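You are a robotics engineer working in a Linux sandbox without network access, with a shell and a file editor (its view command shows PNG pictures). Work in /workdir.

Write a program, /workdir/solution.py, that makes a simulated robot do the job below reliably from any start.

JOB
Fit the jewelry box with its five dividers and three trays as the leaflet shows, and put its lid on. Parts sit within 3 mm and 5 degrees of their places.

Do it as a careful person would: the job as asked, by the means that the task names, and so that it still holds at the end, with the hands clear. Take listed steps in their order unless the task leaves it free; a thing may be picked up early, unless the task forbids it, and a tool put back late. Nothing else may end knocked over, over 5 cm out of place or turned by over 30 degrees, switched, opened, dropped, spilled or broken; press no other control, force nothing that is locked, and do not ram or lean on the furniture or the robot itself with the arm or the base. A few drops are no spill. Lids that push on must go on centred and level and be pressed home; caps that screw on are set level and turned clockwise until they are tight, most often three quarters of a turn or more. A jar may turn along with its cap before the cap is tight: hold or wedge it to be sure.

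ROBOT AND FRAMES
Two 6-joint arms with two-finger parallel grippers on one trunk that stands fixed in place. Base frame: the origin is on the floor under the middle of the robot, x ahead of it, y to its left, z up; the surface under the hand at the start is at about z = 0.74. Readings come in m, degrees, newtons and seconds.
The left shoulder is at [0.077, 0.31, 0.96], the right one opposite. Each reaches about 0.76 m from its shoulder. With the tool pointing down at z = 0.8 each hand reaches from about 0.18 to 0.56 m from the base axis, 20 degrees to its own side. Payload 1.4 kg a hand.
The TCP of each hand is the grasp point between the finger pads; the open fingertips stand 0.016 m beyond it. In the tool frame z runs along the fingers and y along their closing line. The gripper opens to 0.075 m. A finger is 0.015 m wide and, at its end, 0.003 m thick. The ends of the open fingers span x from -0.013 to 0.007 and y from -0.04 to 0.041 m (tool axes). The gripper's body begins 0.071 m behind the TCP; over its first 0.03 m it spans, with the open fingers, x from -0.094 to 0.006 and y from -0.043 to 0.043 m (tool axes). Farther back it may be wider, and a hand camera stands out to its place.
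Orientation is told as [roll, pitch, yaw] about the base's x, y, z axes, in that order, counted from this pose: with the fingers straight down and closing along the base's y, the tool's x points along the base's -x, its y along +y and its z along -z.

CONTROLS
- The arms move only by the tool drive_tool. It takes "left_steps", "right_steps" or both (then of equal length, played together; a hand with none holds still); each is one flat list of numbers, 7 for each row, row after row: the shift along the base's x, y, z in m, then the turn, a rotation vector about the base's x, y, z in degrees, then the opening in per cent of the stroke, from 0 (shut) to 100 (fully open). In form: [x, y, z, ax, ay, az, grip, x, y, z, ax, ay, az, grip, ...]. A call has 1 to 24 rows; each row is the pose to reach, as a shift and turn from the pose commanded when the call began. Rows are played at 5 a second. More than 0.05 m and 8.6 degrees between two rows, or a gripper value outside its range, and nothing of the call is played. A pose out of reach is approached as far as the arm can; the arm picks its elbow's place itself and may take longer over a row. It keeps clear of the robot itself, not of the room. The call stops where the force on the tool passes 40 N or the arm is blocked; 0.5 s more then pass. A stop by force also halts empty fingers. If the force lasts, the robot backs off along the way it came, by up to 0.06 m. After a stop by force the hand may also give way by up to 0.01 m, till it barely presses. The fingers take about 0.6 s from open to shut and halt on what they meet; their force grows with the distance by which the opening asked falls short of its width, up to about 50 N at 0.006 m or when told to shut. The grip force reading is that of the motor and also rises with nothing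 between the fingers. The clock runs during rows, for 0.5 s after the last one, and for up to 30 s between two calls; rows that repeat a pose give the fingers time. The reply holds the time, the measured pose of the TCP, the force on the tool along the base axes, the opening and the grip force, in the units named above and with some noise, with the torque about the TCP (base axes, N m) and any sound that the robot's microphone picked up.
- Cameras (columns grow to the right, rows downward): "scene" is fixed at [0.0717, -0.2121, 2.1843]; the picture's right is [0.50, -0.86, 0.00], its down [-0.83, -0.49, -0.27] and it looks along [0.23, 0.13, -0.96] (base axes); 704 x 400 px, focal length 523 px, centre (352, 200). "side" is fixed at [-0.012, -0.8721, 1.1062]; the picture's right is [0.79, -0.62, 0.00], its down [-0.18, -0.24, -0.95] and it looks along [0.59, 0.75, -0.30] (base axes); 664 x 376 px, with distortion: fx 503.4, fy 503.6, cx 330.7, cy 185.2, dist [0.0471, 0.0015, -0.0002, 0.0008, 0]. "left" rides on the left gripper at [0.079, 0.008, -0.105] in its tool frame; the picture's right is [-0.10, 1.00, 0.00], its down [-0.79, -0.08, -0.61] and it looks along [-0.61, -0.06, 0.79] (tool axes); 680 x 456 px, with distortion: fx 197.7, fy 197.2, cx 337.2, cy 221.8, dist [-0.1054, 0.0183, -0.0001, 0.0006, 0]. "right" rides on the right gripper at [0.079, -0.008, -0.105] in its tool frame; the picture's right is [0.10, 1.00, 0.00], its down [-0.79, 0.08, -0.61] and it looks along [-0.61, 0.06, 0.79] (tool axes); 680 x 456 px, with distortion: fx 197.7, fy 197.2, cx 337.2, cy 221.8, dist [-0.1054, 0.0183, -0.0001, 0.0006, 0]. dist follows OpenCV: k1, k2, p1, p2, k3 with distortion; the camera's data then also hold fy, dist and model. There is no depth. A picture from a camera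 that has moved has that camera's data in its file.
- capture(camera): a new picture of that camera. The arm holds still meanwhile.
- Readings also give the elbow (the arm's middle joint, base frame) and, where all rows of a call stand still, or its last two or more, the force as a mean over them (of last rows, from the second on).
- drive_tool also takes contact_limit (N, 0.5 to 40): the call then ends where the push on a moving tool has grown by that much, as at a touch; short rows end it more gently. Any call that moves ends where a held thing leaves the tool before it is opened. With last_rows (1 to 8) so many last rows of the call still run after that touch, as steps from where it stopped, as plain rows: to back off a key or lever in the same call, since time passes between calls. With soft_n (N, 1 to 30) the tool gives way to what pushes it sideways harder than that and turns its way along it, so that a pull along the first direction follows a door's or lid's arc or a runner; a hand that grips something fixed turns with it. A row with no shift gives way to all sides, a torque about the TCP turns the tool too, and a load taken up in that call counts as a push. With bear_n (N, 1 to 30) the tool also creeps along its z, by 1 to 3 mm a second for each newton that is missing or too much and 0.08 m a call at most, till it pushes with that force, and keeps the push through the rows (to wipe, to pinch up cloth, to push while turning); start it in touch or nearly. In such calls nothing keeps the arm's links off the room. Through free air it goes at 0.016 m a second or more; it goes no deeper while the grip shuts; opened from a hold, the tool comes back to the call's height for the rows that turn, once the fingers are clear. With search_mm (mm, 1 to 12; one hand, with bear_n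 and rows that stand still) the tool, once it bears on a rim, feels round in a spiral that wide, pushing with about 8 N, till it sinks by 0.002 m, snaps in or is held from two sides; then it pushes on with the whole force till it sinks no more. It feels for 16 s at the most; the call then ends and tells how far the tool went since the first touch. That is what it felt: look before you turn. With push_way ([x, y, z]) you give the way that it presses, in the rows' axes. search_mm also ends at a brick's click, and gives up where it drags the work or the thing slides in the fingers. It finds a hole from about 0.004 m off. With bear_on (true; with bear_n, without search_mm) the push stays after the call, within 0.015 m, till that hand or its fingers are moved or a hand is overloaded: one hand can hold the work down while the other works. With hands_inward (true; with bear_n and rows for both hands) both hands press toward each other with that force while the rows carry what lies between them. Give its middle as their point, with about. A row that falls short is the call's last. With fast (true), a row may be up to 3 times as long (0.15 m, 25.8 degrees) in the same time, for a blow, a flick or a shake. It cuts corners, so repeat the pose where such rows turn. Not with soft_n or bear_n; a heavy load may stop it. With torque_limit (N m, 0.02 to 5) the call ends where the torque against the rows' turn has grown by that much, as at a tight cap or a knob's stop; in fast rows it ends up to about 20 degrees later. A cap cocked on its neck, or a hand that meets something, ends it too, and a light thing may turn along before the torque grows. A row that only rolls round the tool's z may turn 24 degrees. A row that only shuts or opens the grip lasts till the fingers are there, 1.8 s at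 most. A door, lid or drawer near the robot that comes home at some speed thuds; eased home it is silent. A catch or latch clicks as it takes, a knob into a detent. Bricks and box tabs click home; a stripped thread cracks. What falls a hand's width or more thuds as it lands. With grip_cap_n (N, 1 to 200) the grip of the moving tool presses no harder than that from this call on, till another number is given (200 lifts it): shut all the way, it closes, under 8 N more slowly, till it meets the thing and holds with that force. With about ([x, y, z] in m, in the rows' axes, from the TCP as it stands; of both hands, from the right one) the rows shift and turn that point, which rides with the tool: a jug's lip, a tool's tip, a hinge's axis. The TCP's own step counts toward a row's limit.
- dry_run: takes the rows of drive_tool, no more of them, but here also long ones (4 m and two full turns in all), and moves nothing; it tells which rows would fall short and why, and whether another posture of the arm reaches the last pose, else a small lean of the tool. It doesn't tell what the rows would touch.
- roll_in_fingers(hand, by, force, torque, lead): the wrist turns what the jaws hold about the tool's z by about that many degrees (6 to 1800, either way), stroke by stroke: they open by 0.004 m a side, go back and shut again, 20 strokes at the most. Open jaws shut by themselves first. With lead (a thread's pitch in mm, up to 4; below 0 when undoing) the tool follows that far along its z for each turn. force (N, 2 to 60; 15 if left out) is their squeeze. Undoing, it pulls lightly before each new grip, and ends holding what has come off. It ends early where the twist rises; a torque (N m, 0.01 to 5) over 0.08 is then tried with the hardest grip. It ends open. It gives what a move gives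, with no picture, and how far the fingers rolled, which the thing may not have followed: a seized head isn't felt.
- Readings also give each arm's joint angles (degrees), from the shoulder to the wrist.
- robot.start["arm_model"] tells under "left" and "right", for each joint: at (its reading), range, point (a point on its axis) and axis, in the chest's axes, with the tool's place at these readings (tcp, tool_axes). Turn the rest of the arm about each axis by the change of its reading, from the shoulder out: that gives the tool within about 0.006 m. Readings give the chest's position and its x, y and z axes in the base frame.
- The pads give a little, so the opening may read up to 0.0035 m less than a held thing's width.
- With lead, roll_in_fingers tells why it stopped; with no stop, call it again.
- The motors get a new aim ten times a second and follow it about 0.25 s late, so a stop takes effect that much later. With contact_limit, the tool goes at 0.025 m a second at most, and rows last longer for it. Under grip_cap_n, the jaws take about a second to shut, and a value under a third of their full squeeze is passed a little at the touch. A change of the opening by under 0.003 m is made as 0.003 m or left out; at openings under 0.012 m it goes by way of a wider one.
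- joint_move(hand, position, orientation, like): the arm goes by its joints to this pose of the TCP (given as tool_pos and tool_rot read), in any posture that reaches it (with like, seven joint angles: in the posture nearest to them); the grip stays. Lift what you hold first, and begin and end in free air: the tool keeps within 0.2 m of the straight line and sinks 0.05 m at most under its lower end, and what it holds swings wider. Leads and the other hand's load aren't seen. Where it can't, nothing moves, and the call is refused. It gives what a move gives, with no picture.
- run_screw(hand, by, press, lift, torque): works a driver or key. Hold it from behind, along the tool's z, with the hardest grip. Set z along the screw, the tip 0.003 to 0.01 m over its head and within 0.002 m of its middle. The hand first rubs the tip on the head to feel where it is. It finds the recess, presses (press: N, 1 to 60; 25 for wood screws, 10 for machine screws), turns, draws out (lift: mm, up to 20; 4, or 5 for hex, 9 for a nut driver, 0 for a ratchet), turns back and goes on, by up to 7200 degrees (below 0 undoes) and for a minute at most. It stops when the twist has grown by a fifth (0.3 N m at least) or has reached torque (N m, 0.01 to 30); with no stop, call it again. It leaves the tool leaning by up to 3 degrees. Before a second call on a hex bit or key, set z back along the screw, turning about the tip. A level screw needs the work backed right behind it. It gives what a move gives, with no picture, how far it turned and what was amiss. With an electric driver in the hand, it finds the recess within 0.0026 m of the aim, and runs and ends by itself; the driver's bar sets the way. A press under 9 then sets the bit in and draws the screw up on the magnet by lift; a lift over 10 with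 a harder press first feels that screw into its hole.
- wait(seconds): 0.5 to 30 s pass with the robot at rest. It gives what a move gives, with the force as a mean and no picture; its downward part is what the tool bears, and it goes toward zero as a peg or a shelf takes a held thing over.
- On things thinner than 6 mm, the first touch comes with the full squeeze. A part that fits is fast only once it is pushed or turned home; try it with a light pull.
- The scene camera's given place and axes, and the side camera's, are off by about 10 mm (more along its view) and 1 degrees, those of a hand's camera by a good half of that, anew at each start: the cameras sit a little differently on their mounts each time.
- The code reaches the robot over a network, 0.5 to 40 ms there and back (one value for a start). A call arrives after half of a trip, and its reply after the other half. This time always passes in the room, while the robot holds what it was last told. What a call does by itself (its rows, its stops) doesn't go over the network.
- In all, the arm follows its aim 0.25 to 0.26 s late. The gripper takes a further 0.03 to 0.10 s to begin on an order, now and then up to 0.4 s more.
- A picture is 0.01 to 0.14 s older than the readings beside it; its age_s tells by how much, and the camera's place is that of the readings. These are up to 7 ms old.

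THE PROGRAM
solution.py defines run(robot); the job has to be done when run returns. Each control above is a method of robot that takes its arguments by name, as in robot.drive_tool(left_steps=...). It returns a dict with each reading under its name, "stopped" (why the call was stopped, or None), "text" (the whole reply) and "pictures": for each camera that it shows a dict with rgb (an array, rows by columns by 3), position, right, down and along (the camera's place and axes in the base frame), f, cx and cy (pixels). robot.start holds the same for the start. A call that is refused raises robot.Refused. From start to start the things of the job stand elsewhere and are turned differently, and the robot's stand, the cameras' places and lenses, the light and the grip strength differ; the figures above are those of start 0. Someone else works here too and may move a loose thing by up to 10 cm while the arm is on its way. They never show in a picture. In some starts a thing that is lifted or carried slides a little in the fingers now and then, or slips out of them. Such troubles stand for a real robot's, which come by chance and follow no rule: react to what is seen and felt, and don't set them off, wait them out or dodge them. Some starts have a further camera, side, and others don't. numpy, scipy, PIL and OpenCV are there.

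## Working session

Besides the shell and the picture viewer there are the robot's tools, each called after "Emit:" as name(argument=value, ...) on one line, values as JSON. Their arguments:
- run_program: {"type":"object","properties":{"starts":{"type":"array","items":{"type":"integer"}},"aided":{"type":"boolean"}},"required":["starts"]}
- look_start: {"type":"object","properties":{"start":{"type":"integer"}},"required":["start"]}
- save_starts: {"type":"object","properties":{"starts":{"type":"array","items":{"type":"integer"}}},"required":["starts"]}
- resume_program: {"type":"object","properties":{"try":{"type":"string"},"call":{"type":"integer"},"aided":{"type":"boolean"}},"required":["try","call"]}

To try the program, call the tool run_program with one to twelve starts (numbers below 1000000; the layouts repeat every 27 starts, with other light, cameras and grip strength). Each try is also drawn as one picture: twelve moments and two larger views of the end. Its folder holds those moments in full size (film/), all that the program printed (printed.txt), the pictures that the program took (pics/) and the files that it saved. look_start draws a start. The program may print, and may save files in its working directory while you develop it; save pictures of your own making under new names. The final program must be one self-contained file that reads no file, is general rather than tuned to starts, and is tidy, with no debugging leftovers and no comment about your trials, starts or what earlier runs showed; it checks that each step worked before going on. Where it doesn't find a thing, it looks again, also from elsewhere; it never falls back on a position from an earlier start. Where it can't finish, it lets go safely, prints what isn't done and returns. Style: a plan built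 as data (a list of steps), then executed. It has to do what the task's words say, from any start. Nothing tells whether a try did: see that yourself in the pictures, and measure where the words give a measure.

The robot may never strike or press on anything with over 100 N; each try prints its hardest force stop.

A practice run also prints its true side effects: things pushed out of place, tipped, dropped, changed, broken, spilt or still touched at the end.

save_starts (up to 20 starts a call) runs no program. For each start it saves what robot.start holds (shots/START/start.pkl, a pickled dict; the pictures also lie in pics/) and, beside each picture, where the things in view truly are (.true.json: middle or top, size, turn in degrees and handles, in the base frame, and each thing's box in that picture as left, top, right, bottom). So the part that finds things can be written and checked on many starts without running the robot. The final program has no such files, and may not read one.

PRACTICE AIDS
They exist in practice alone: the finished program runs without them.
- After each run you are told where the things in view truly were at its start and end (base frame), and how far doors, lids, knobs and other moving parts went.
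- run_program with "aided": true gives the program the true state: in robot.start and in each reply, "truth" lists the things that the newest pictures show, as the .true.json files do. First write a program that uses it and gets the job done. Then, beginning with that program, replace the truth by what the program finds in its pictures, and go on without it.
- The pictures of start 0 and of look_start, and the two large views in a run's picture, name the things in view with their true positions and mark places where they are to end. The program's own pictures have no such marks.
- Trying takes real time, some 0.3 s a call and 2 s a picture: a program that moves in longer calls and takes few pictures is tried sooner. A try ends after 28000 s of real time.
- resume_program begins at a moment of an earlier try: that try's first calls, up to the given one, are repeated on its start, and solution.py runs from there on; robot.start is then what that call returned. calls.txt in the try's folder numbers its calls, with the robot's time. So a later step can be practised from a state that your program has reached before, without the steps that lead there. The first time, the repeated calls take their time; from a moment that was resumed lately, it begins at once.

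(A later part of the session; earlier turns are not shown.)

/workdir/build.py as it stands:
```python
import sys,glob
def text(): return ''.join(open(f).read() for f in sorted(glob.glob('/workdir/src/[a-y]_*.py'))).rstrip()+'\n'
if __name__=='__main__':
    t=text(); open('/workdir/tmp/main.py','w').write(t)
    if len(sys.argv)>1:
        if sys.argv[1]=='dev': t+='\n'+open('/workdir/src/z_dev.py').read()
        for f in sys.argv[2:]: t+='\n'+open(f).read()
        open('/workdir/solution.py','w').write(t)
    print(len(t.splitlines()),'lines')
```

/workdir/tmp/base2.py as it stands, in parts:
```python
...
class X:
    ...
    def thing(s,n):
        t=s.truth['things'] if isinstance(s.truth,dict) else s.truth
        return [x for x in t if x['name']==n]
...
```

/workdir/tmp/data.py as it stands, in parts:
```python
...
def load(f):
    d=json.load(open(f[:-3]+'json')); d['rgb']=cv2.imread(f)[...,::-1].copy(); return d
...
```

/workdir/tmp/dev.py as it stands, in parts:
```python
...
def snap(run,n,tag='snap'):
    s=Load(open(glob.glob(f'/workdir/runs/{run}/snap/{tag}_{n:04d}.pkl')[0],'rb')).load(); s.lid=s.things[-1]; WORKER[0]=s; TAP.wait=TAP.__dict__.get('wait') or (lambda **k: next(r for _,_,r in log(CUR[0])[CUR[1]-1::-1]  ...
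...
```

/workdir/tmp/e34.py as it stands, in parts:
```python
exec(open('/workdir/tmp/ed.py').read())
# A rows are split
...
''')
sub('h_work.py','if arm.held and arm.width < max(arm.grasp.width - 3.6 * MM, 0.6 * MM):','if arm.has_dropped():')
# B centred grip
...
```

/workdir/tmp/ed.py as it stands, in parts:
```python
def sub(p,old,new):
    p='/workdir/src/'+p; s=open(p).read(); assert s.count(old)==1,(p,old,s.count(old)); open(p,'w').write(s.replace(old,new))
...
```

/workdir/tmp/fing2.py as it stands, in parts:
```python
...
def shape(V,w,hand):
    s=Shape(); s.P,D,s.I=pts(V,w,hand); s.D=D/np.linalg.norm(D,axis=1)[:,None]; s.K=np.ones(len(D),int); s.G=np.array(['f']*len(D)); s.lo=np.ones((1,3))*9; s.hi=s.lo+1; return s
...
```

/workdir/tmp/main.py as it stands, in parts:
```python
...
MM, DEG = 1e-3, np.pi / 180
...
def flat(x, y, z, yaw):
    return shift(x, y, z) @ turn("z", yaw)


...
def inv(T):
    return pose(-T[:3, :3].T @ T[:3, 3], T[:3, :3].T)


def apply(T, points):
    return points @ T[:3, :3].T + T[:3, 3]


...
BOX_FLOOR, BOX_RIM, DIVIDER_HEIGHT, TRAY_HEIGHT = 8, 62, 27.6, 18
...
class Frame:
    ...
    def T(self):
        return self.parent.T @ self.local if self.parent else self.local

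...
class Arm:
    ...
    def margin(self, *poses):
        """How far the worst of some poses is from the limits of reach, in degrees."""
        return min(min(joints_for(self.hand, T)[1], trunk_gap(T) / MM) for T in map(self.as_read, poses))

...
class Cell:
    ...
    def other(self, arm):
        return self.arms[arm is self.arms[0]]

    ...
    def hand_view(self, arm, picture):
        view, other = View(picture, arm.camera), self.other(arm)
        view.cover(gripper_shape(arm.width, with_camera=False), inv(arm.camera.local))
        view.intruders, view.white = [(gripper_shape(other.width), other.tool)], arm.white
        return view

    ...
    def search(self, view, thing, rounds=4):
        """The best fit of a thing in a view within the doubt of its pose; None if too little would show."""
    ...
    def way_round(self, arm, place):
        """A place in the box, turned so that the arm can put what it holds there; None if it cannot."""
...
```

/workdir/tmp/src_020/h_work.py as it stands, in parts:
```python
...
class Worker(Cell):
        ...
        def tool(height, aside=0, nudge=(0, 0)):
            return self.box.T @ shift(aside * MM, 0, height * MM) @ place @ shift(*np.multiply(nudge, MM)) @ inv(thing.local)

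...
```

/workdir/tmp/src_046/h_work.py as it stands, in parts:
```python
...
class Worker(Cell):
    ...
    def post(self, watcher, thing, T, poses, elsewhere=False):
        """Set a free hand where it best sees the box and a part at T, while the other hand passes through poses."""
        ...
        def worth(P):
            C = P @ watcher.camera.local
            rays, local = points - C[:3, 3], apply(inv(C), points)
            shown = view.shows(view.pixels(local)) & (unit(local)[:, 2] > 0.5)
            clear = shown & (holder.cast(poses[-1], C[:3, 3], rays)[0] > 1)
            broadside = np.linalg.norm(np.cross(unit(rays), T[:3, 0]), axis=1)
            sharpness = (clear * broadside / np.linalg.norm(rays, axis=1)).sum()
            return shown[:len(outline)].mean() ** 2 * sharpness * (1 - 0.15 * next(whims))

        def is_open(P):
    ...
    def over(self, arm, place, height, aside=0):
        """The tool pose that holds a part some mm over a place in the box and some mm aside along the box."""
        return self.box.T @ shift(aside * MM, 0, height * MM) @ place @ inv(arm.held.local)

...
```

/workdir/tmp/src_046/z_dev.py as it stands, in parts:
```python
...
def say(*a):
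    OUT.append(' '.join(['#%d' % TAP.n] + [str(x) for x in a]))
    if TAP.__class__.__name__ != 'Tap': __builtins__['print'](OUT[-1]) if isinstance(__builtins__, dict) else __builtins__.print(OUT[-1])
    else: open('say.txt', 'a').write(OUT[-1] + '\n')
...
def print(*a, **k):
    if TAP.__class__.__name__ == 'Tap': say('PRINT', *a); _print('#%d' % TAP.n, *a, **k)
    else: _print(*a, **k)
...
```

View /workdir/tmp/v.png

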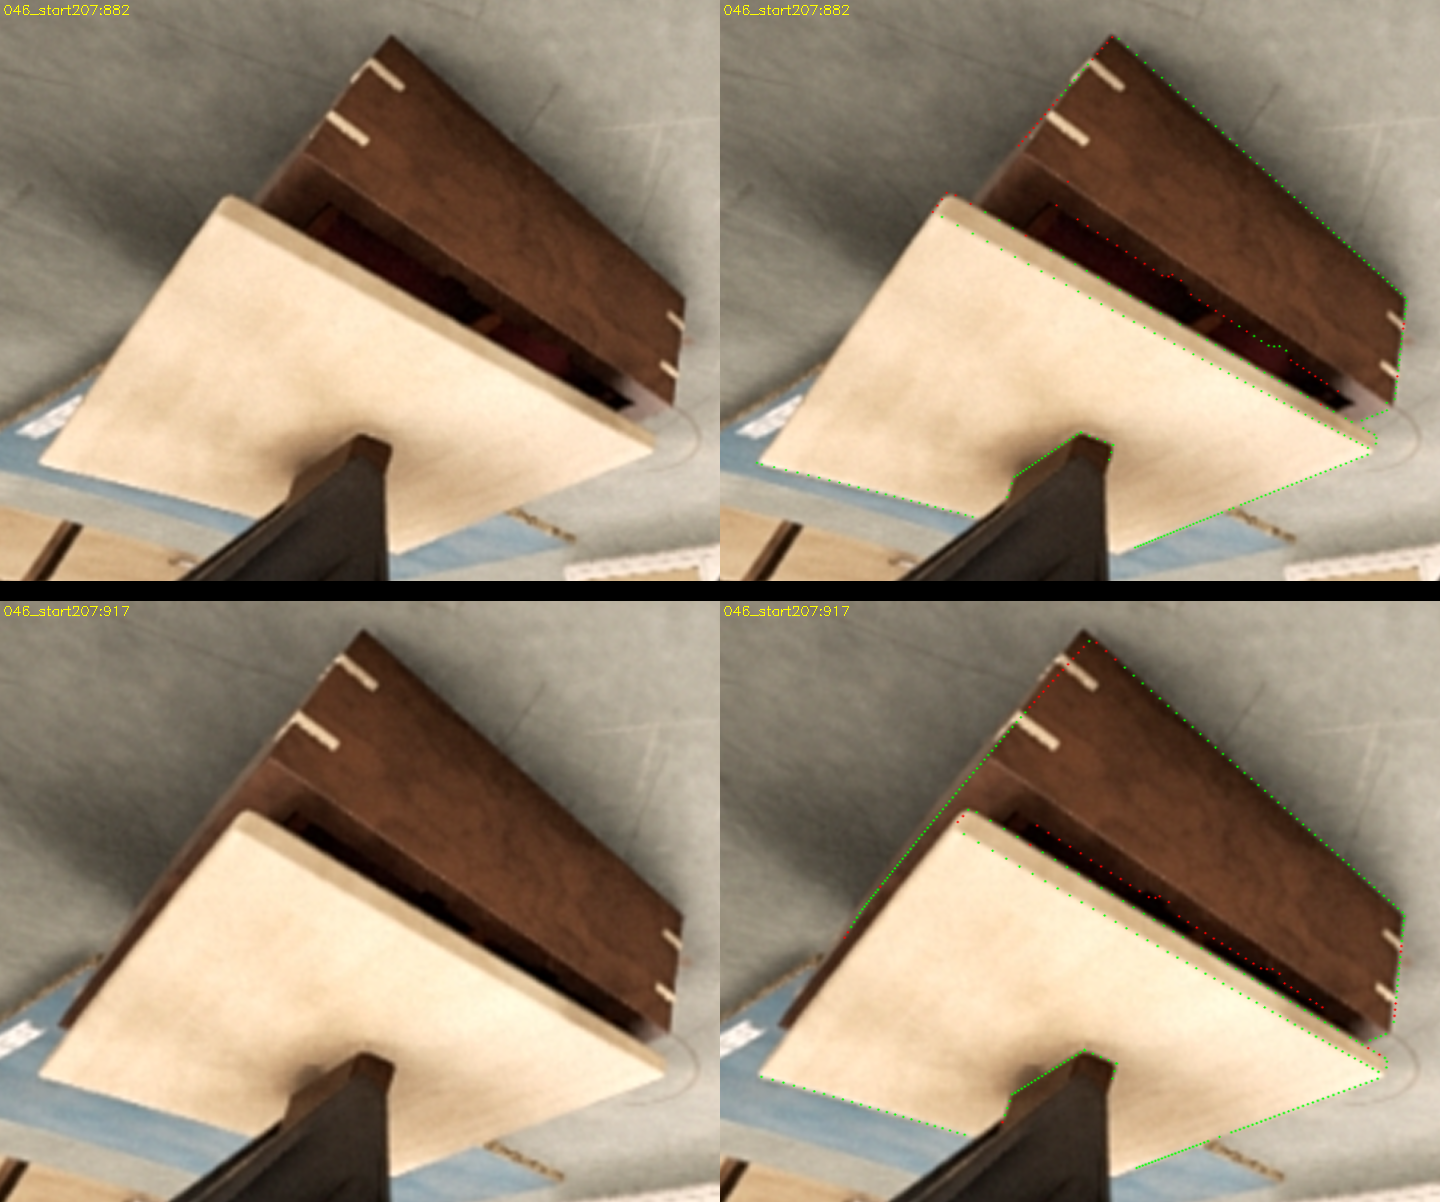

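```bash
cd /workdir && cat > tmp/t_lidpost.py <<'E'
exec(open('/workdir/tmp/dev.py').read())
import re
rows=[]
for d in sorted(glob.glob('/workdir/runs/0[2-4]*')):
    run=os.path.basename(d)
    if int(run[:3])<25 or not os.path.exists(d+'/say.txt') or not os.path.exists(d+'/snap'): continue
    lines=open(d+'/say.txt').read().splitlines()
    ws=[l for l in lines if ' watch ' in l and ':lid' in l and 'ERR' in l]
    if len(ws)<4: continue
    def v(l,key): return np.array([float(x) for x in re.search(key+r' \[([^\]]*)\]',l).group(1).split()])
    try:
        n=int(ws[2].split()[0][1:]); w=snap(run,n)
        holder=next(a for a in w.arms if a.held); arm=w.other(holder)
    except Exception as e: continue
    eye=apply(inv(w.box.T),arm.camera.T[:3,3])/MM
    E=np.array([v(l,'ERR') for l in ws[:3]])
    rows.append((run,len(ws),abs(eye[0]),abs(eye[1]),eye[2],abs(E[2]).round(1),holder.width/MM,re.findall(r'[LR]:box\S* (\S+)',ws[2])))
for r in sorted(rows,key=lambda r:r[3]): print('%-14s n%2d eye %3.0f %3.0f %3.0f err %s w%.0f %s'%r)
E
python tmp/t_lidpost.py > tmp/lidpost.txt; wc -l tmp/lidpost.txt; awk '{print}' tmp/lidpost.txt | cut -c1-100 | awk 'NR%1==0' | head -130
```

```text
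92 tmp/lidpost.txt
037_start149   n 6 eye 262   1 203 err [0.5 0.5 0.6] w14 ['0.95/97/s0']
039_start176   n 6 eye 268   1 194 err [0.7 0.4 1.3] w14 ['0.98/93/s1']
039_start178   n 9 eye 220   1 202 err [0.2 0.1 0.3] w14 ['0.93/93/s0']
039_start177   n 6 eye 221   2 213 err [1.2 0.2 0.2] w13 ['0.95/93/s0']
032_start123   n 6 eye 221   5 219 err [0.2 0.1 0.8] w13 ['0.98/93/s1']
039_start170   n 6 eye 258  14 206 err [1.  0.1 0.2] w14 ['0.96/94/s0']
044_start196   n 6 eye 260  34 204 err [0.3 0.2 0.4] w60 ['0.95/94/s0']
042_start187   n 6 eye 212  52 202 err [0.4 0.9 1.1] w14 ['0.96/92/s0']
045_start196   n 6 eye 253  52 209 err [0.8 1.  0.4] w14 ['0.97/97/s0']
044_start224   n 6 eye 252  54 210 err [1.1 0.2 0.3] w14 ['0.91/94/s0']
042_start186   n 6 eye 256  56 209 err [0.1 0.7 0.3] w14 ['0.94/94/s0']
046_start213   n 6 eye 253  59 217 err [0.8 0.2 0. ] w14 ['0.91/105/s0']
046_start204   n 6 eye 213  66 209 err [0.3 1.2 0.4] w14 ['0.90/91/s0']
038_start165   n 6 eye 208  71 209 err [0.9 0.8 0.3] w14 ['0.95/78/s1']
042_start184   n 6 eye 215  72 204 err [0.4 0.6 0.2] w14 ['0.96/70/s0']
044_start194   n 9 eye 249  73 206 err [0.8 0.4 0.2] w14 ['0.99/70/s0']
038_start157   n 6 eye 211  74 206 err [0.9 0.2 0.3] w14 ['0.96/77/s0']
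032_start126   n 6 eye 250  75 200 err [0.6 0.1 0.3] w59 ['0.95/78/s0']
039_start174   n 6 eye 249  76 212 err [0.2 0.3 1.2] w14 ['0.86/89/s0']
039_start168   n 9 eye 201  77 198 err [0.1 0.3 1.1] w13 ['0.86/108/s0']
037_start153   n15 eye 249  78 201 err [0.2 0.1 1.1] w60 ['0.77/103/s1']
039_start167   n 6 eye 248  78 198 err [0.6 1.  0.8] w14 ['0.87/111/s0']
042_start180   n39 eye 246  80 202 err [1.2 0.  0. ] w60 ['0.80/126/s1']
046_start203   n 6 eye 247  81 200 err [1.1 0.9 0.3] w14 ['0.80/138/s0>0.81/138/s0']
034_start136   n 6 eye 248  82 205 err [0.2 0.5 1.5] w59 ['0.73/138/s0']
032_start122   n 6 eye 246  83 200 err [0.9 1.2 0.2] w14 ['0.84/142/s0']
032_start121   n 6 eye 203  83 210 err [0.6 0.7 0.8] w14 ['0.84/142/s0']
046_start211   n 9 eye 251  85 204 err [0.9 0.1 0.7] w14 ['0.87/144/s0']
044_start195   n 9 eye 199  85 210 err [0.4 0.7 0.1] w14 ['0.87/144/s0']
044_start217   n 6 eye 246  85 200 err [0.8 0.7 1.1] w60 ['0.77/145/s0>0.81/147/s3']
037_start150   n 9 eye 244  85 199 err [1.2 0.2 0.9] w14 ['0.90/145/s0']
038_start160   n 9 eye 201  86 201 err [0.3 0.4 0.5] w14 ['0.98/145/s0']
046_start207   n21 eye 254  87 190 err [1.  0.2 1.1] w59 ['0.96/76/s0']
032_start124   n 6 eye 244  88 199 err [0.6 0.1 0.6] w14 ['0.94/147/s0']
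044_start244   n 6 eye 246  88 200 err [0.1 0.1 0.5] w60 ['0.83/144/s0']
034_start133   n 9 eye 199  88 200 err [0.1 0.3 0.1] w14 ['0.98/147/s0']
038_start155   n 9 eye 246  88 210 err [0.8 0.5 1. ] w14 ['0.90/145/s0']
038_start163   n 6 eye 243  89 200 err [0.2 0.2 0.3] w60 ['0.95/146/s0']
037_start146   n 6 eye 244  89 195 err [0.6 0.2 0.3] w14 ['0.97/147/s0']
046_start205   n 9 eye 243  90 199 err [1.2 0.6 0.2] w14 ['0.93/149/s0']
038_start161   n 6 eye 243  91 199 err [0.2 0.7 0.3] w14 ['0.97/147/s0']
032_start119   n 9 eye 246  91 212 err [0.3 0.4 0.2] w14 ['0.94/147/s0']
046_start201   n 6 eye 284  94 199 err [0.8 0.1 1.7] w14 ['0.93/147/s0']
032_start128   n 6 eye 243  95 201 err [1.  0.3 0. ] w14 ['0.87/198/s0']
029_start101   n 6 eye 241  95 200 err [0.7 0.7 0.3] w14 ['0.99/149/s0']
044_start209   n 6 eye 245  95 199 err [0.  0.5 0.4] w60 ['0.97/149/s0']
042_start190   n 6 eye 244  96 199 err [0.2 0.2 1.3] w59 ['0.95/149/s0']
042_start182   n 6 eye 242  96 199 err [0.5 0.2 1. ] w14 ['0.98/150/s0']
029_start106   n 6 eye 238 105 204 err [0.2 0.1 0.2] w14 ['0.99/151/s1']
037_start145   n 6 eye 237 106 201 err [0.2 0.3 1. ] w60 ['0.96/152/s0']
037_start151   n 6 eye 237 107 199 err [0.8 0.1 0.7] w14 ['0.97/152/s0']
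046_start200   n 6 eye 281 108 198 err [0.3 0.2 0.7] w13 ['0.99/150/s1']
039_start172   n 6 eye 235 108 200 err [0.6 0.9 1.1] w59 ['0.97/151/s0']
037_start143   n 6 eye 230 123 201 err [0.7 0.4 0.6] w14 ['1.00/154/s0']
042_start188   n 6 eye 226 126 200 err [0.9 0.5 1.4] w14 ['0.99/153/s0']
042_start179   n 6 eye 228 131 202 err [0.7 0.8 0.6] w60 ['0.97/154/s0']
037_start152   n 6 eye 226 132 200 err [1.2 0.  0.3] w60 ['0.98/154/s0']
042_start183   n 6 eye 222 137 201 err [0.1 0.4 0.4] w60 ['0.99/153/s0']
032_start130   n 9 eye 225 139 206 err [1.3 0.4 0.7] w14 ['0.99/153/s0']
044_start191   n 6 eye 263 151 202 err [0.3 0.6 1.1] w14 ['0.97/156/s0']
038_start164   n 6 eye 262 153 201 err [0.5 0.1 0.1] w14 ['0.99/155/s0']
029_start110   n 6 eye 262 153 202 err [0.1 0.1 0.5] w14 ['1.00/155/s0']
025_start110   n 6 eye 263 154 202 err [0.  0.3 0.9] w14 ['0.98/154/s0']
038_start166   n 6 eye 232 192 201 err [0.8 0.8 1.1] w14 ['0.99/154/s0']
034_start139   n 6 eye 233 193 200 err [0.7 0.1 0.2] w14 ['0.99/155/s0']
044_start219   n 6 eye 232 193 204 err [0.6 0.  0.8] w14 ['0.99/155/s0']
044_start193   n 6 eye 232 194 199 err [1.  0.3 0.3] w14 ['0.99/155/s0']
046_start206   n 6 eye 232 194 201 err [0.1 0.9 1. ] w59 ['0.96/156/s0']
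038_start158   n 6 eye 229 196 203 err [1.4 0.5 0.9] w59 ['0.99/155/s0']
042_start185   n 6 eye 226 198 199 err [0.8 0.4 0.5] w14 ['0.99/154/s0']
044_start212   n 6 eye 226 198 204 err [0.3 0.2 0.3] w60 ['0.99/155/s0']
032_start125   n 6 eye 230 198 201 err [0.4 0.  0.6] w60 ['1.00/156/s0']
029_start100   n 6 eye 226 201 202 err [1.5 0.8 1.3] w14 ['0.99/154/s0']
037_start144   n 9 eye 223 202 204 err [0.5 0.7 0.5] w14 ['1.00/156/s0']
034_start134   n12 eye 222 202 202 err [1.  1.1 1.1] w14 ['0.97/156/s0']
039_start171   n 9 eye 223 203 204 err [1.  0.9 0.1] w14 ['0.99/156/s0']
034_start138   n 6 eye 222 203 201 err [0.7 0.2 0.2] w14 ['0.98/155/s0']
039_start175   n 9 eye 224 203 198 err [0.4 0.3 0.5] w14 ['0.99/156/s0']
032_start129   n 6 eye 222 203 201 err [0.2 0.5 0.6] w59 ['1.00/155/s0']
034_start137   n 6 eye 224 204 203 err [0.5 0.5 1.1] w14 ['0.99/156/s0']
038_start156   n 6 eye 222 204 200 err [0.4 0.6 1.1] w14 ['0.98/155/s0']
038_start159   n 6 eye 221 205 201 err [0.3 1.1 1.2] w14 ['0.99/156/s0']
046_start210   n 6 eye 219 208 201 err [0.5 0.8 0.8] w14 ['1.00/155/s0']
032_start127   n 6 eye 249 223 196 err [0.5 0.1 0.2] w14 ['0.97/150/s0']
042_start189   n 6 eye 255 223 199 err [0.5 0.8 0.8] w14 ['0.99/154/s0']
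042_start181   n 6 eye 250 225 196 err [0.5 0.6 0.2] w14 ['0.97/162/s0']
046_start208   n 6 eye 248 226 195 err [0.4 0.  1.1] w14 ['0.97/151/s0']
038_start162   n 6 eye 249 227 199 err [0.5 0.1 0.3] w14 ['0.99/154/s0']
037_start154   n 6 eye 244 228 196 err [0.2 0.1 0.9] w14 ['0.99/150/s0']
037_start148   n 6 eye 248 231 203 err [0.3 0.7 1. ] w14 ['1.00/155/s0']
046_start202   n 6 eye 247 233 203 err [0.3 0.8 1.4] w14 ['0.97/155/s0']
044_start192   n 6 eye 223 259 202 err [0.9 1.4 0.5] w14 ['0.99/155/s0']
```

```bash
cd /workdir && python - <<'E'
exec(open('/workdir/tmp/ed.py').read())
sub('h_work.py','''            return shown[:len(outline)].mean() ** 2 * sharpness * (1 - 0.15 * next(whims))
''','''            beside = abs(apply(inv(box.T), C[:3, 3])[:2]) - box.shape.bounds[1, :2]
            if thing is self.lid and (abs(beside - 0.015) < 0.03).any():
                sharpness *= 0.7    # of a wall that is seen edge on, the top is easily taken for the foot
            return shown[:len(outline)].mean() ** 2 * sharpness * (1 - 0.15 * next(whims))
''')
E
python build.py >/dev/null; cat > tmp/t_post2.py <<'E'
exec(open('/workdir/tmp/dev.py').read())
import re
for d in sorted(glob.glob('/workdir/runs/04[246]*')):
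    run=os.path.basename(d)
    ks=sorted(int(x[-8:-4]) for x in glob.glob(d+'/snap/seat_*'))
    w=snap(run,ks[-1],'seat'); arm=next(a for a in w.arms if a.held); thing=arm.held; watcher=w.other(arm)
    if thing is not w.lid: continue
    p=json.load(open(sorted(glob.glob('/workdir/runs/046_start200/pics/000_%s.json'%watcher.hand))[0])); p['rgb']=np.zeros((456,680,3),np.uint8)+100
    watcher.view=w.hand_view(watcher,p)
    place=w.way_round(arm,flat(0,0,(BOX_RIM-5)*MM,0))
    hover,bottom,rim=(w.over(arm,place,h) for h in (30,0,5))
    got=[watcher.tool.T]; w.travel=lambda a,T: got.append(T)
    w.post(watcher,thing,rim@thing.local,[hover,bottom,rim])
    f=lambda P: abs(apply(inv(w.box.T),(P@watcher.camera.local)[:3,3])/MM).round()
    print(run,f(got[0]),'->',f(got[-1]),'margin %.0f'%watcher.margin(got[-1]))
E
python tmp/t_post2.py
```

```text
042_start179 [218.  38. 212.] -> [226. 129. 200.] margin 52
042_start180 [474. 147. 316.] -> [259.  14. 202.] margin 56
042_start181 [250. 225. 196.] -> [250. 225. 196.] margin 35
042_start182 [206.  75. 213.] -> [260.   3. 212.] margin 11
042_start183 [212.  46. 203.] -> [222. 134. 200.] margin 7
042_start184 [215.  72. 204.] -> [215.  72. 204.] margin 42
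042_start185 [423. 323. 318.] -> [227. 197. 199.] margin 41
042_start186 [215.  50. 203.] -> [253. 161. 199.] margin 8
042_start187 [212.  52. 202.] -> [212.  52. 202.] margin 56
042_start188 [ 78.   7. 131.] -> [225. 130. 200.] margin 9
042_start189 [255. 223. 199.] -> [255. 223. 199.] margin 35
042_start190 [218.   2. 211.] -> [260.   2. 200.] margin 56
044_start191 [218.  38. 210.] -> [260. 150. 199.] margin 22
044_start192 [223. 259. 202.] -> [223. 259. 202.] margin 32
044_start193 [208.  77. 203.] -> [230. 192. 199.] margin 27
044_start194 [212.  64. 198.] -> [260.  18. 209.] margin 8
044_start195 [258. 228. 209.] -> [258. 228. 209.] margin 41
044_start196 [218.  36. 208.] -> [257.  38. 199.] margin 53
044_start209 [221.   0. 213.] -> [260.   4. 199.] margin 55
044_start212 [226. 198. 204.] -> [226. 198. 204.] margin 26
044_start217 [205.  73. 201.] -> [259.   6. 200.] margin 56
044_start219 [232. 193. 204.] -> [232. 193. 204.] margin 43
044_start224 [233. 121. 201.] -> [265. 140. 200.] margin 41
044_start244 [209.  73. 205.] -> [259.   7. 200.] margin 55
046_start200 [211.  76. 206.] -> [301.   4. 196.] margin 46
046_start201 [479. 169. 325.] -> [299.  13. 200.] margin 55
046_start202 [247. 233. 204.] -> [247. 233. 204.] margin 39
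046_start203 [213.  67. 200.] -> [260.  11. 214.] margin 9
046_start204 [213.  66. 209.] -> [219.   7. 211.] margin 19
046_start205 [208.  76. 203.] -> [260.   0. 211.] margin 15
046_start206 [210.  77. 215.] -> [229. 193. 200.] margin 42
046_start207 [465. 131. 303.] -> [260.  13. 200.] margin 54
046_start208 [248. 226. 196.] -> [248. 226. 196.] margin 31
046_start210 [197.  90. 202.] -> [219. 205. 200.] margin 5
046_start211 [251.  85. 204.] -> [262.   5. 197.] margin 52
046_start213 [214.  46. 218.] -> [253. 161. 199.] margin 35
```

```bash
cd /workdir && python build.py dev && cp -r src tmp/src_047 && awk 'length>120' tmp/main.py | head
```

```text
2144 lines
```

Emit:
run_program(starts=[214,215,216,218,220,221,222,223,225,226,227,228], aided=true)

```text
start 214: the program ran to its end; ended at 754 s after 781 calls; force stops 0; side effects: none; picture: runs/047_start214/film.png
truly, at the start (base frame, m): jewelry box middle [0.549, 0.094, 0.771], turned -113.0 degrees; long divider middle [0.617, 0.385, 0.763], turned -90.0 degrees; long divider middle [0.665, 0.385, 0.763], turned -90.0 degrees; short divider middle [0.473, 0.385, 0.763], turned -90.0 degrees; short divider middle [0.521, 0.385, 0.763], turned -90.0 degrees; short divider middle [0.569, 0.385, 0.763], turned -90.0 degrees; red-lined tray middle [0.368, -0.313, 0.756], turned -96.0 degrees; green-lined tray middle [0.36, -0.041, 0.753], turned 86.0 degrees; blue-lined tray middle [0.45, -0.182, 0.758], turned 72.0 degrees; jewelry box lid middle [0.7, -0.264, 0.766], turned 27.0 degrees; tray board middle [0.548, -0.221, 0.744], turned -94.0 degrees; divider board middle [0.593, 0.385, 0.749], turned -90.0 degrees
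truly, at the end (base frame, m): jewelry box middle [0.353, 0.118, 0.771], turned -103.0 degrees; long divider middle [0.373, 0.113, 0.762], turned -103.0 degrees; long divider middle [0.333, 0.123, 0.762], turned -103.0 degrees; short divider middle [0.343, 0.074, 0.762], turned 167.0 degrees; short divider middle [0.353, 0.118, 0.762], turned 167.0 degrees; short divider middle [0.363, 0.162, 0.762], turned -13.0 degrees; red-lined tray middle [0.366, 0.175, 0.785], turned -103.0 degrees; green-lined tray middle [0.352, 0.117, 0.785], turned 77.0 degrees; blue-lined tray middle [0.34, 0.059, 0.785], turned 77.0 degrees; jewelry box lid middle [0.353, 0.119, 0.814], turned 77.0 degrees; divider board middle [0.584, 0.384, 0.749], turned -90.0 degrees
#781 done
#781 end t=754 real=1110

start 215: the program ran to its end; ended at 834 s after 866 calls; force stops 0; side effects: none; picture: runs/047_start215/film.png
truly, at the start (base frame, m): jewelry box middle [0.48, 0.145, 0.771], turned -109.0 degrees; long divider middle [0.565, 0.462, 0.763], turned -92.0 degrees; long divider middle [0.613, 0.461, 0.763], turned -92.0 degrees; short divider middle [0.422, 0.467, 0.763], turned -92.0 degrees; short divider middle [0.47, 0.466, 0.763], turned -92.0 degrees; short divider middle [0.518, 0.464, 0.763], turned -92.0 degrees; red-lined tray middle [0.463, -0.182, 0.758], turned 152.0 degrees; green-lined tray middle [0.322, -0.074, 0.749], turned -174.0 degrees; blue-lined tray middle [0.572, -0.036, 0.758], turned 113.0 degrees; jewelry box lid middle [0.668, -0.206, 0.766], turned 8.0 degrees; tray board middle [0.543, -0.15, 0.744], turned -89.0 degrees; divider board middle [0.541, 0.463, 0.749], turned -92.0 degrees
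truly, at the end (base frame, m): jewelry box middle [0.366, 0.124, 0.771], turned -100.0 degrees; long divider middle [0.386, 0.12, 0.762], turned -101.0 degrees; long divider middle [0.346, 0.128, 0.762], turned -101.0 degrees; short divider middle [0.358, 0.079, 0.762], turned 170.0 degrees; short divider middle [0.367, 0.124, 0.762], turned 169.0 degrees; short divider middle [0.374, 0.168, 0.762], turned 169.0 degrees; red-lined tray middle [0.378, 0.182, 0.785], turned -101.0 degrees; green-lined tray middle [0.366, 0.123, 0.785], turned 79.0 degrees; blue-lined tray middle [0.356, 0.066, 0.785], turned 80.0 degrees; jewelry box lid middle [0.366, 0.124, 0.814], turned 79.0 degrees; divider board middle [0.544, 0.463, 0.749], turned -92.0 degrees
#866 done
#866 end t=834 real=1232

start 216: the program ran to its end; ended at 777 s after 791 calls; force stops 0; side effects: none; picture: runs/047_start216/film.png
truly, at the start (base frame, m): jewelry box middle [0.486, -0.009, 0.771], turned -102.0 degrees; long divider middle [0.557, 0.311, 0.763], turned -97.0 degrees; long divider middle [0.605, 0.306, 0.763], turned -97.0 degrees; short divider middle [0.414, 0.327, 0.763], turned -97.0 degrees; short divider middle [0.462, 0.322, 0.763], turned -97.0 degrees; short divider middle [0.509, 0.316, 0.763], turned -97.0 degrees; red-lined tray middle [0.432, -0.477, 0.756], turned -172.0 degrees; green-lined tray middle [0.54, -0.197, 0.758], turned -105.0 degrees; blue-lined tray middle [0.392, -0.286, 0.758], turned -50.0 degrees; jewelry box lid middle [0.648, -0.369, 0.766], turned 12.0 degrees; divider board middle [0.533, 0.314, 0.749], turned -97.0 degrees; tray board middle [0.52, -0.314, 0.744], turned -87.0 degrees
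truly, at the end (base frame, m): jewelry box middle [0.406, -0.003, 0.771], turned -100.0 degrees; long divider middle [0.427, -0.006, 0.762], turned 80.0 degrees; long divider middle [0.386, 0.001, 0.762], turned -100.0 degrees; short divider middle [0.399, -0.047, 0.762], turned 170.0 degrees; short divider middle [0.406, -0.002, 0.762], turned 170.0 degrees; short divider middle [0.415, 0.042, 0.762], turned 170.0 degrees; red-lined tray middle [0.418, 0.056, 0.785], turned -100.0 degrees; green-lined tray middle [0.407, -0.002, 0.785], turned -100.0 degrees; blue-lined tray middle [0.396, -0.062, 0.785], turned 80.0 degrees; jewelry box lid middle [0.407, -0.002, 0.814], turned 80.0 degrees; tray board middle [0.52, -0.314, 0.744], turned -87.0 degrees; divider board middle [0.534, 0.314, 0.749], turned -97.0 degrees
#791 done
#791 end t=777 real=1185

start 218: the program ran to its end; ended at 905 s after 931 calls; force stops 0; side effects: none; picture: runs/047_start218/film.png
truly, at the start (base frame, m): jewelry box middle [0.514, 0.123, 0.771], turned -97.0 degrees; long divider middle [0.542, 0.443, 0.763], turned -104.0 degrees; long divider middle [0.588, 0.431, 0.763], turned -104.0 degrees; short divider middle [0.402, 0.477, 0.763], turned -104.0 degrees; short divider middle [0.448, 0.465, 0.763], turned -104.0 degrees; short divider middle [0.495, 0.454, 0.763], turned -104.0 degrees; red-lined tray middle [0.319, 0.011, 0.754], turned 88.0 degrees; green-lined tray middle [0.347, -0.091, 0.757], turned -65.0 degrees; blue-lined tray middle [0.562, -0.108, 0.758], turned 162.0 degrees; jewelry box lid middle [0.386, -0.319, 0.764], turned -111.0 degrees; divider board middle [0.518, 0.448, 0.749], turned -104.0 degrees; tray board middle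 [0.507, -0.162, 0.744], turned -93.0 degrees
truly, at the end (base frame, m): jewelry box middle [0.326, 0.088, 0.771], turned -80.0 degrees; long divider middle [0.347, 0.092, 0.762], turned 100.0 degrees; long divider middle [0.306, 0.085, 0.762], turned 100.0 degrees; short divider middle [0.334, 0.043, 0.762], turned -170.0 degrees; short divider middle [0.326, 0.088, 0.762], turned -170.0 degrees; short divider middle [0.318, 0.132, 0.762], turned -170.0 degrees; red-lined tray middle [0.316, 0.147, 0.785], turned -80.0 degrees; green-lined tray middle [0.327, 0.09, 0.785], turned -80.0 degrees; blue-lined tray middle [0.337, 0.029, 0.785], turned -80.0 degrees; jewelry box lid middle [0.326, 0.087, 0.814], turned -80.0 degrees; divider board middle [0.523, 0.447, 0.749], turned -104.0 degrees
#931 done
#931 end t=905 real=1391

start 220: the program ran to its end; ended at 953 s after 933 calls; force stops 0; side effects: none; picture: runs/047_start220/film.png
truly, at the start (base frame, m): jewelry box middle [0.485, 0.013, 0.771], turned -76.0 degrees; long divider middle [0.545, 0.294, 0.763], turned -95.0 degrees; long divider middle [0.593, 0.29, 0.763], turned -95.0 degrees; short divider middle [0.402, 0.306, 0.763], turned -95.0 degrees; short divider middle [0.45, 0.302, 0.763], turned -95.0 degrees; short divider middle [0.498, 0.298, 0.763], turned -95.0 degrees; red-lined tray middle [0.433, -0.411, 0.758], turned 165.0 degrees; green-lined tray middle [0.294, -0.125, 0.749], turned -29.0 degrees; blue-lined tray middle [0.432, -0.285, 0.758], turned -90.0 degrees; jewelry box lid middle [0.603, -0.244, 0.766], turned 82.0 degrees; tray board middle [0.514, -0.285, 0.744], turned -90.0 degrees; divider board middle [0.522, 0.296, 0.749],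 turned -95.0 degrees
truly, at the end (base frame, m): jewelry box middle [0.361, 0.046, 0.771], turned -103.0 degrees; long divider middle [0.381, 0.041, 0.762], turned 77.0 degrees; long divider middle [0.341, 0.05, 0.762], turned -102.0 degrees; short divider middle [0.352, 0.002, 0.762], turned 167.0 degrees; short divider middle [0.361, 0.046, 0.762], turned 167.0 degrees; short divider middle [0.37, 0.09, 0.762], turned 168.0 degrees; red-lined tray middle [0.374, 0.103, 0.785], turned -103.0 degrees; green-lined tray middle [0.36, 0.045, 0.785], turned -102.0 degrees; blue-lined tray middle [0.348, -0.012, 0.785], turned -102.0 degrees; jewelry box lid middle [0.361, 0.046, 0.814], turned 77.0 degrees; tray board middle [0.514, -0.285, 0.744], turned -90.0 degrees; divider board middle [0.522, 0.296, 0.749], turned -95.0 degrees
#522 fit the left short divider: the short does not go down
#933 done
#933 end t=954 real=1433

start 221: the program ran to its end; ended at 830 s after 834 calls; force stops 0; side effects: none; picture: runs/047_start221/film.png
truly, at the start (base frame, m): jewelry box middle [0.495, 0.058, 0.771], turned -68.0 degrees; long divider middle [0.544, 0.35, 0.763], turned -91.0 degrees; long divider middle [0.592, 0.349, 0.763], turned -91.0 degrees; short divider middle [0.4, 0.353, 0.763], turned -91.0 degrees; short divider middle [0.448, 0.352, 0.763], turned -91.0 degrees; short divider middle [0.496, 0.351, 0.763], turned -91.0 degrees; red-lined tray middle [0.38, -0.426, 0.754], turned 101.0 degrees; green-lined tray middle [0.474, -0.148, 0.758], turned -113.0 degrees; blue-lined tray middle [0.415, -0.291, 0.758], turned 37.0 degrees; jewelry box lid middle [0.631, -0.359, 0.766], turned -48.0 degrees; tray board middle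 [0.517, -0.258, 0.744], turned -95.0 degrees; divider board middle [0.52, 0.351, 0.749], turned -91.0 degrees
truly, at the end (base frame, m): jewelry box middle [0.407, 0.04, 0.771], turned -77.0 degrees; long divider middle [0.427, 0.044, 0.762], turned 103.0 degrees; long divider middle [0.387, 0.035, 0.762], turned -77.0 degrees; short divider middle [0.417, -0.004, 0.762], turned -167.0 degrees; short divider middle [0.407, 0.04, 0.762], turned -167.0 degrees; short divider middle [0.397, 0.083, 0.762], turned -167.0 degrees; red-lined tray middle [0.394, 0.096, 0.785], turned -77.0 degrees; green-lined tray middle [0.408, 0.039, 0.785], turned -77.0 degrees; blue-lined tray middle [0.42, -0.018, 0.785], turned 103.0 degrees; jewelry box lid middle [0.408, 0.04, 0.814], turned 103.0 degrees; divider board middle [0.523, 0.351, 0.749], turned -91.0 degrees; tray board middle [0.517, -0.258, 0.744], turned -95.0 degrees
#834 done
#834 end t=830 real=1203

start 222: the program ran to its end; ended at 999 s after 929 calls; force stops 0; side effects: none; picture: runs/047_start222/film.png
truly, at the start (base frame, m): jewelry box middle [0.488, -0.006, 0.771], turned -121.0 degrees; long divider middle [0.552, 0.321, 0.763], turned -89.0 degrees; long divider middle [0.6, 0.322, 0.763], turned -89.0 degrees; short divider middle [0.408, 0.318, 0.763], turned -89.0 degrees; short divider middle [0.456, 0.319, 0.763], turned -89.0 degrees; short divider middle [0.504, 0.32, 0.763], turned -89.0 degrees; red-lined tray middle [0.444, -0.517, 0.749], turned -90.0 degrees; green-lined tray middle [0.325, -0.179, 0.754], turned 95.0 degrees; blue-lined tray middle [0.394, -0.328, 0.758], turned 74.0 degrees; jewelry box lid middle [0.692, -0.356, 0.765], turned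 -161.0 degrees; tray board middle [0.522, -0.314, 0.744], turned -90.0 degrees; divider board middle [0.528, 0.321, 0.749], turned -89.0 degrees
truly, at the end (base frame, m): jewelry box middle [0.403, 0.017, 0.771], turned -102.0 degrees; long divider middle [0.423, 0.013, 0.762], turned -102.0 degrees; long divider middle [0.383, 0.022, 0.762], turned 78.0 degrees; short divider middle [0.394, -0.026, 0.762], turned 168.0 degrees; short divider middle [0.403, 0.017, 0.762], turned 168.0 degrees; short divider middle [0.412, 0.062, 0.762], turned 168.0 degrees; red-lined tray middle [0.416, 0.075, 0.785], turned 78.0 degrees; green-lined tray middle [0.403, 0.017, 0.785], turned 78.0 degrees; blue-lined tray middle [0.391, -0.039, 0.785], turned 78.0 degrees; jewelry box lid middle [0.403, 0.018, 0.814], turned -102.0 degrees; tray board middle [0.522, -0.314, 0.744], turned -90.0 degrees; divider board middle [0.529, 0.321, 0.749], turned -89.0 degrees
#407 fit the middle short divider: the short does not show where it should
#505 fit the left short divider: the left arm stopped: stopped in row 4 (left hand): the held thing left the tool; the commanded pose is now the measured one
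#929 done
#929 end t=999 real=1499

start 223: the program ran to its end; ended at 785 s after 799 calls; force stops 0; side effects: none; picture: runs/047_start223/film.png
truly, at the start (base frame, m): jewelry box middle [0.553, 0.078, 0.771], turned -104.0 degrees; long divider middle [0.602, 0.389, 0.763], turned -90.0 degrees; long divider middle [0.65, 0.388, 0.763], turned -90.0 degrees; short divider middle [0.458, 0.39, 0.763], turned -90.0 degrees; short divider middle [0.506, 0.39, 0.763], turned -90.0 degrees; short divider middle [0.554, 0.389, 0.763], turned -90.0 degrees; red-lined tray middle [0.491, -0.358, 0.758], turned 80.0 degrees; green-lined tray middle [0.381, -0.095, 0.754], turned -93.0 degrees; blue-lined tray middle [0.443, -0.234, 0.758], turned -2.0 degrees; jewelry box lid middle [0.721, -0.268, 0.766], turned 130.0 degrees; tray board middle [0.578, -0.223, 0.744], turned -91.0 degrees; divider board middle [0.578, 0.389, 0.749], turned -90.0 degrees
truly, at the end (base frame, m): jewelry box middle [0.36, 0.064, 0.771], turned -89.0 degrees; long divider middle [0.38, 0.065, 0.762], turned -89.0 degrees; long divider middle [0.339, 0.064, 0.762], turned -89.0 degrees; short divider middle [0.36, 0.019, 0.762], turned -179.0 degrees; short divider middle [0.36, 0.064, 0.762], turned -179.0 degrees; short divider middle [0.359, 0.109, 0.762], turned -179.0 degrees; red-lined tray middle [0.359, 0.124, 0.785], turned 91.0 degrees; green-lined tray middle [0.36, 0.066, 0.785], turned -89.0 degrees; blue-lined tray middle [0.361, 0.004, 0.785], turned 91.0 degrees; jewelry box lid middle [0.36, 0.065, 0.814], turned 91.0 degrees; divider board middle [0.575, 0.387, 0.749], turned -91.0 degrees
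#799 done
#799 end t=786 real=1169

start 225: the program ran to its end; ended at 792 s after 792 calls; force stops 0; side effects: none; picture: runs/047_start225/film.png
truly, at the start (base frame, m): jewelry box middle [0.502, 0.008, 0.771], turned -86.0 degrees; long divider middle [0.559, 0.282, 0.763], turned -91.0 degrees; long divider middle [0.607, 0.282, 0.763], turned -91.0 degrees; short divider middle [0.415, 0.284, 0.763], turned -91.0 degrees; short divider middle [0.463, 0.284, 0.763], turned -91.0 degrees; short divider middle [0.511, 0.283, 0.763], turned -91.0 degrees; red-lined tray middle [0.436, -0.478, 0.757], turned 19.0 degrees; green-lined tray middle [0.556, -0.207, 0.758], turned 91.0 degrees; blue-lined tray middle [0.327, -0.122, 0.749], turned 83.0 degrees; jewelry box lid middle [0.65, -0.355, 0.766], turned 165.0 degrees; tray board middle [0.524, -0.335, 0.744], turned -96.0 degrees; divider board middle [0.535, 0.283, 0.749], turned -91.0 degrees
truly, at the end (base frame, m): jewelry box middle [0.402, 0.019, 0.771], turned -101.0 degrees; long divider middle [0.422, 0.015, 0.762], turned 79.0 degrees; long divider middle [0.382, 0.023, 0.762], turned 79.0 degrees; short divider middle [0.394, -0.025, 0.762], turned 169.0 degrees; short divider middle [0.402, 0.019, 0.762], turned 169.0 degrees; short divider middle [0.41, 0.064, 0.762], turned 169.0 degrees; red-lined tray middle [0.413, 0.078, 0.785], turned 79.0 degrees; green-lined tray middle [0.402, 0.019, 0.785], turned 79.0 degrees; blue-lined tray middle [0.391, -0.038, 0.785], turned 79.0 degrees; jewelry box lid middle [0.402, 0.02, 0.814], turned -100.0 degrees; tray board middle [0.524, -0.335, 0.744], turned -96.0 degrees; divider board middle [0.537, 0.283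, 0.749], turned -91.0 degrees
#792 done
#792 end t=792 real=1207

start 226: the program ran to its end; ended at 1138 s after 955 calls; force stops 0; side effects: none; picture: runs/047_start226/film.png
truly, at the start (base frame, m): jewelry box middle [0.475, 0.163, 0.771], turned -105.0 degrees; long divider middle [0.541, 0.452, 0.763], turned -88.0 degrees; long divider middle [0.589, 0.454, 0.763], turned -88.0 degrees; short divider middle [0.397, 0.447, 0.763], turned -88.0 degrees; short divider middle [0.445, 0.449, 0.763], turned -88.0 degrees; short divider middle [0.493, 0.45, 0.763], turned -88.0 degrees; red-lined tray middle [0.363, -0.255, 0.758], turned 86.0 degrees; green-lined tray middle [0.311, -0.038, 0.754], turned 23.0 degrees; blue-lined tray middle [0.444, -0.115, 0.758], turned -104.0 degrees; jewelry box lid middle [0.64, -0.212, 0.766], turned -96.0 degrees; tray board middle [0.511, -0.138, 0.744], turned -93.0 degrees; divider board middle [0.517, 0.451, 0.749], turned -88.0 degrees
truly, at the end (base frame, m): jewelry box middle [0.402, 0.122, 0.771], turned -104.0 degrees; long divider middle [0.382, 0.127, 0.762], turned 76.0 degrees; long divider middle [0.422, 0.117, 0.762], turned -104.0 degrees; short divider middle [0.391, 0.078, 0.762], turned 166.0 degrees; short divider middle [0.402, 0.122, 0.762], turned 166.0 degrees; short divider middle [0.412, 0.166, 0.762], turned 166.0 degrees; red-lined tray middle [0.415, 0.179, 0.785], turned 76.0 degrees; green-lined tray middle [0.401, 0.123, 0.785], turned -104.0 degrees; blue-lined tray middle [0.388, 0.065, 0.785], turned -104.0 degrees; jewelry box lid middle [0.402, 0.122, 0.814], turned -104.0 degrees; divider board middle [0.517, 0.451, 0.749], turned -88.0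 degrees
#58 fit the far long divider: the long has slipped out of the fingers
#239 fit the near long divider: the fingers did not get round the long
#955 done
#955 end t=1138 real=1607

start 227: the program ran to its end; ended at 879 s after 847 calls; force stops 0; side effects: none; picture: runs/047_start227/film.png
truly, at the start (base frame, m): jewelry box middle [0.498, 0.061, 0.771], turned -88.0 degrees; long divider middle [0.561, 0.402, 0.763], turned -87.0 degrees; long divider middle [0.609, 0.404, 0.763], turned -87.0 degrees; short divider middle [0.417, 0.395, 0.763], turned -87.0 degrees; short divider middle [0.465, 0.397, 0.763], turned -87.0 degrees; short divider middle [0.513, 0.399, 0.763], turned -87.0 degrees; red-lined tray middle [0.38, -0.322, 0.758], turned 36.0 degrees; green-lined tray middle [0.292, -0.048, 0.749], turned 23.0 degrees; blue-lined tray middle [0.454, -0.219, 0.758], turned -91.0 degrees; jewelry box lid middle [0.616, -0.303, 0.766], turned 92.0 degrees; tray board middle [0.536, -0.22, 0.744], turned -91.0 degrees; divider board middle [0.537, 0.401, 0.749], turned -87.0 degrees
truly, at the end (base frame, m): jewelry box middle [0.406, 0.058, 0.771], turned -81.0 degrees; long divider middle [0.426, 0.061, 0.762], turned 99.0 degrees; long divider middle [0.386, 0.054, 0.762], turned -81.0 degrees; short divider middle [0.413, 0.014, 0.762], turned -171.0 degrees; short divider middle [0.406, 0.058, 0.762], turned -171.0 degrees; short divider middle [0.4, 0.103, 0.762], turned 9.0 degrees; red-lined tray middle [0.397, 0.117, 0.785], turned 99.0 degrees; green-lined tray middle [0.406, 0.057, 0.785], turned -81.0 degrees; blue-lined tray middle [0.414, -0.002, 0.785], turned -81.0 degrees; jewelry box lid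 middle [0.405, 0.058, 0.814], turned -81.0 degrees; divider board middle [0.533, 0.4, 0.749], turned -88.0 degrees
#847 done
#847 end t=879 real=1241

start 228: the program ran to its end; ended at 830 s after 866 calls; force stops 0; side effects: none; picture: runs/047_start228/film.png
truly, at the start (base frame, m): jewelry box middle [0.519, 0.025, 0.771], turned -72.0 degrees; long divider middle [0.567, 0.364, 0.763], turned -92.0 degrees; long divider middle [0.615, 0.362, 0.763], turned -92.0 degrees; short divider middle [0.423, 0.367, 0.763], turned -92.0 degrees; short divider middle [0.471, 0.366, 0.763], turned -92.0 degrees; short divider middle [0.519, 0.365, 0.763], turned -92.0 degrees; red-lined tray middle [0.379, -0.391, 0.758], turned 158.0 degrees; green-lined tray middle [0.298, -0.089, 0.749], turned 178.0 degrees; blue-lined tray middle [0.417, -0.268, 0.758], turned -93.0 degrees; jewelry box lid middle [0.572, -0.256, 0.766], turned 79.0 degrees; tray board middle [0.499, -0.273, 0.744], turned -93.0 degrees; divider board middle [0.543, 0.364, 0.749], turned -92.0 degrees
truly, at the end (base frame, m): jewelry box middle [0.407, 0.04, 0.771], turned -78.0 degrees; long divider middle [0.427, 0.045, 0.762], turned 102.0 degrees; long divider middle [0.387, 0.036, 0.762], turned -78.0 degrees; short divider middle [0.416, -0.004, 0.762], turned -168.0 degrees; short divider middle [0.407, 0.041, 0.762], turned -168.0 degrees; short divider middle [0.397, 0.085, 0.762], turned -168.0 degrees; red-lined tray middle [0.395, 0.098, 0.785], turned -78.0 degrees; green-lined tray middle [0.406, 0.04, 0.785], turned 102.0 degrees; blue-lined tray middle [0.418, -0.017, 0.785], turned -78.0 degrees; jewelry box lid middle [0.407, 0.041, 0.814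], turned 102.0 degrees; tray board middle [0.499, -0.273, 0.744], turned -93.0 degrees; divider board middle [0.544, 0.364, 0.749], turned -92.0 degrees
#866 done
#866 end t=830 real=1217
```

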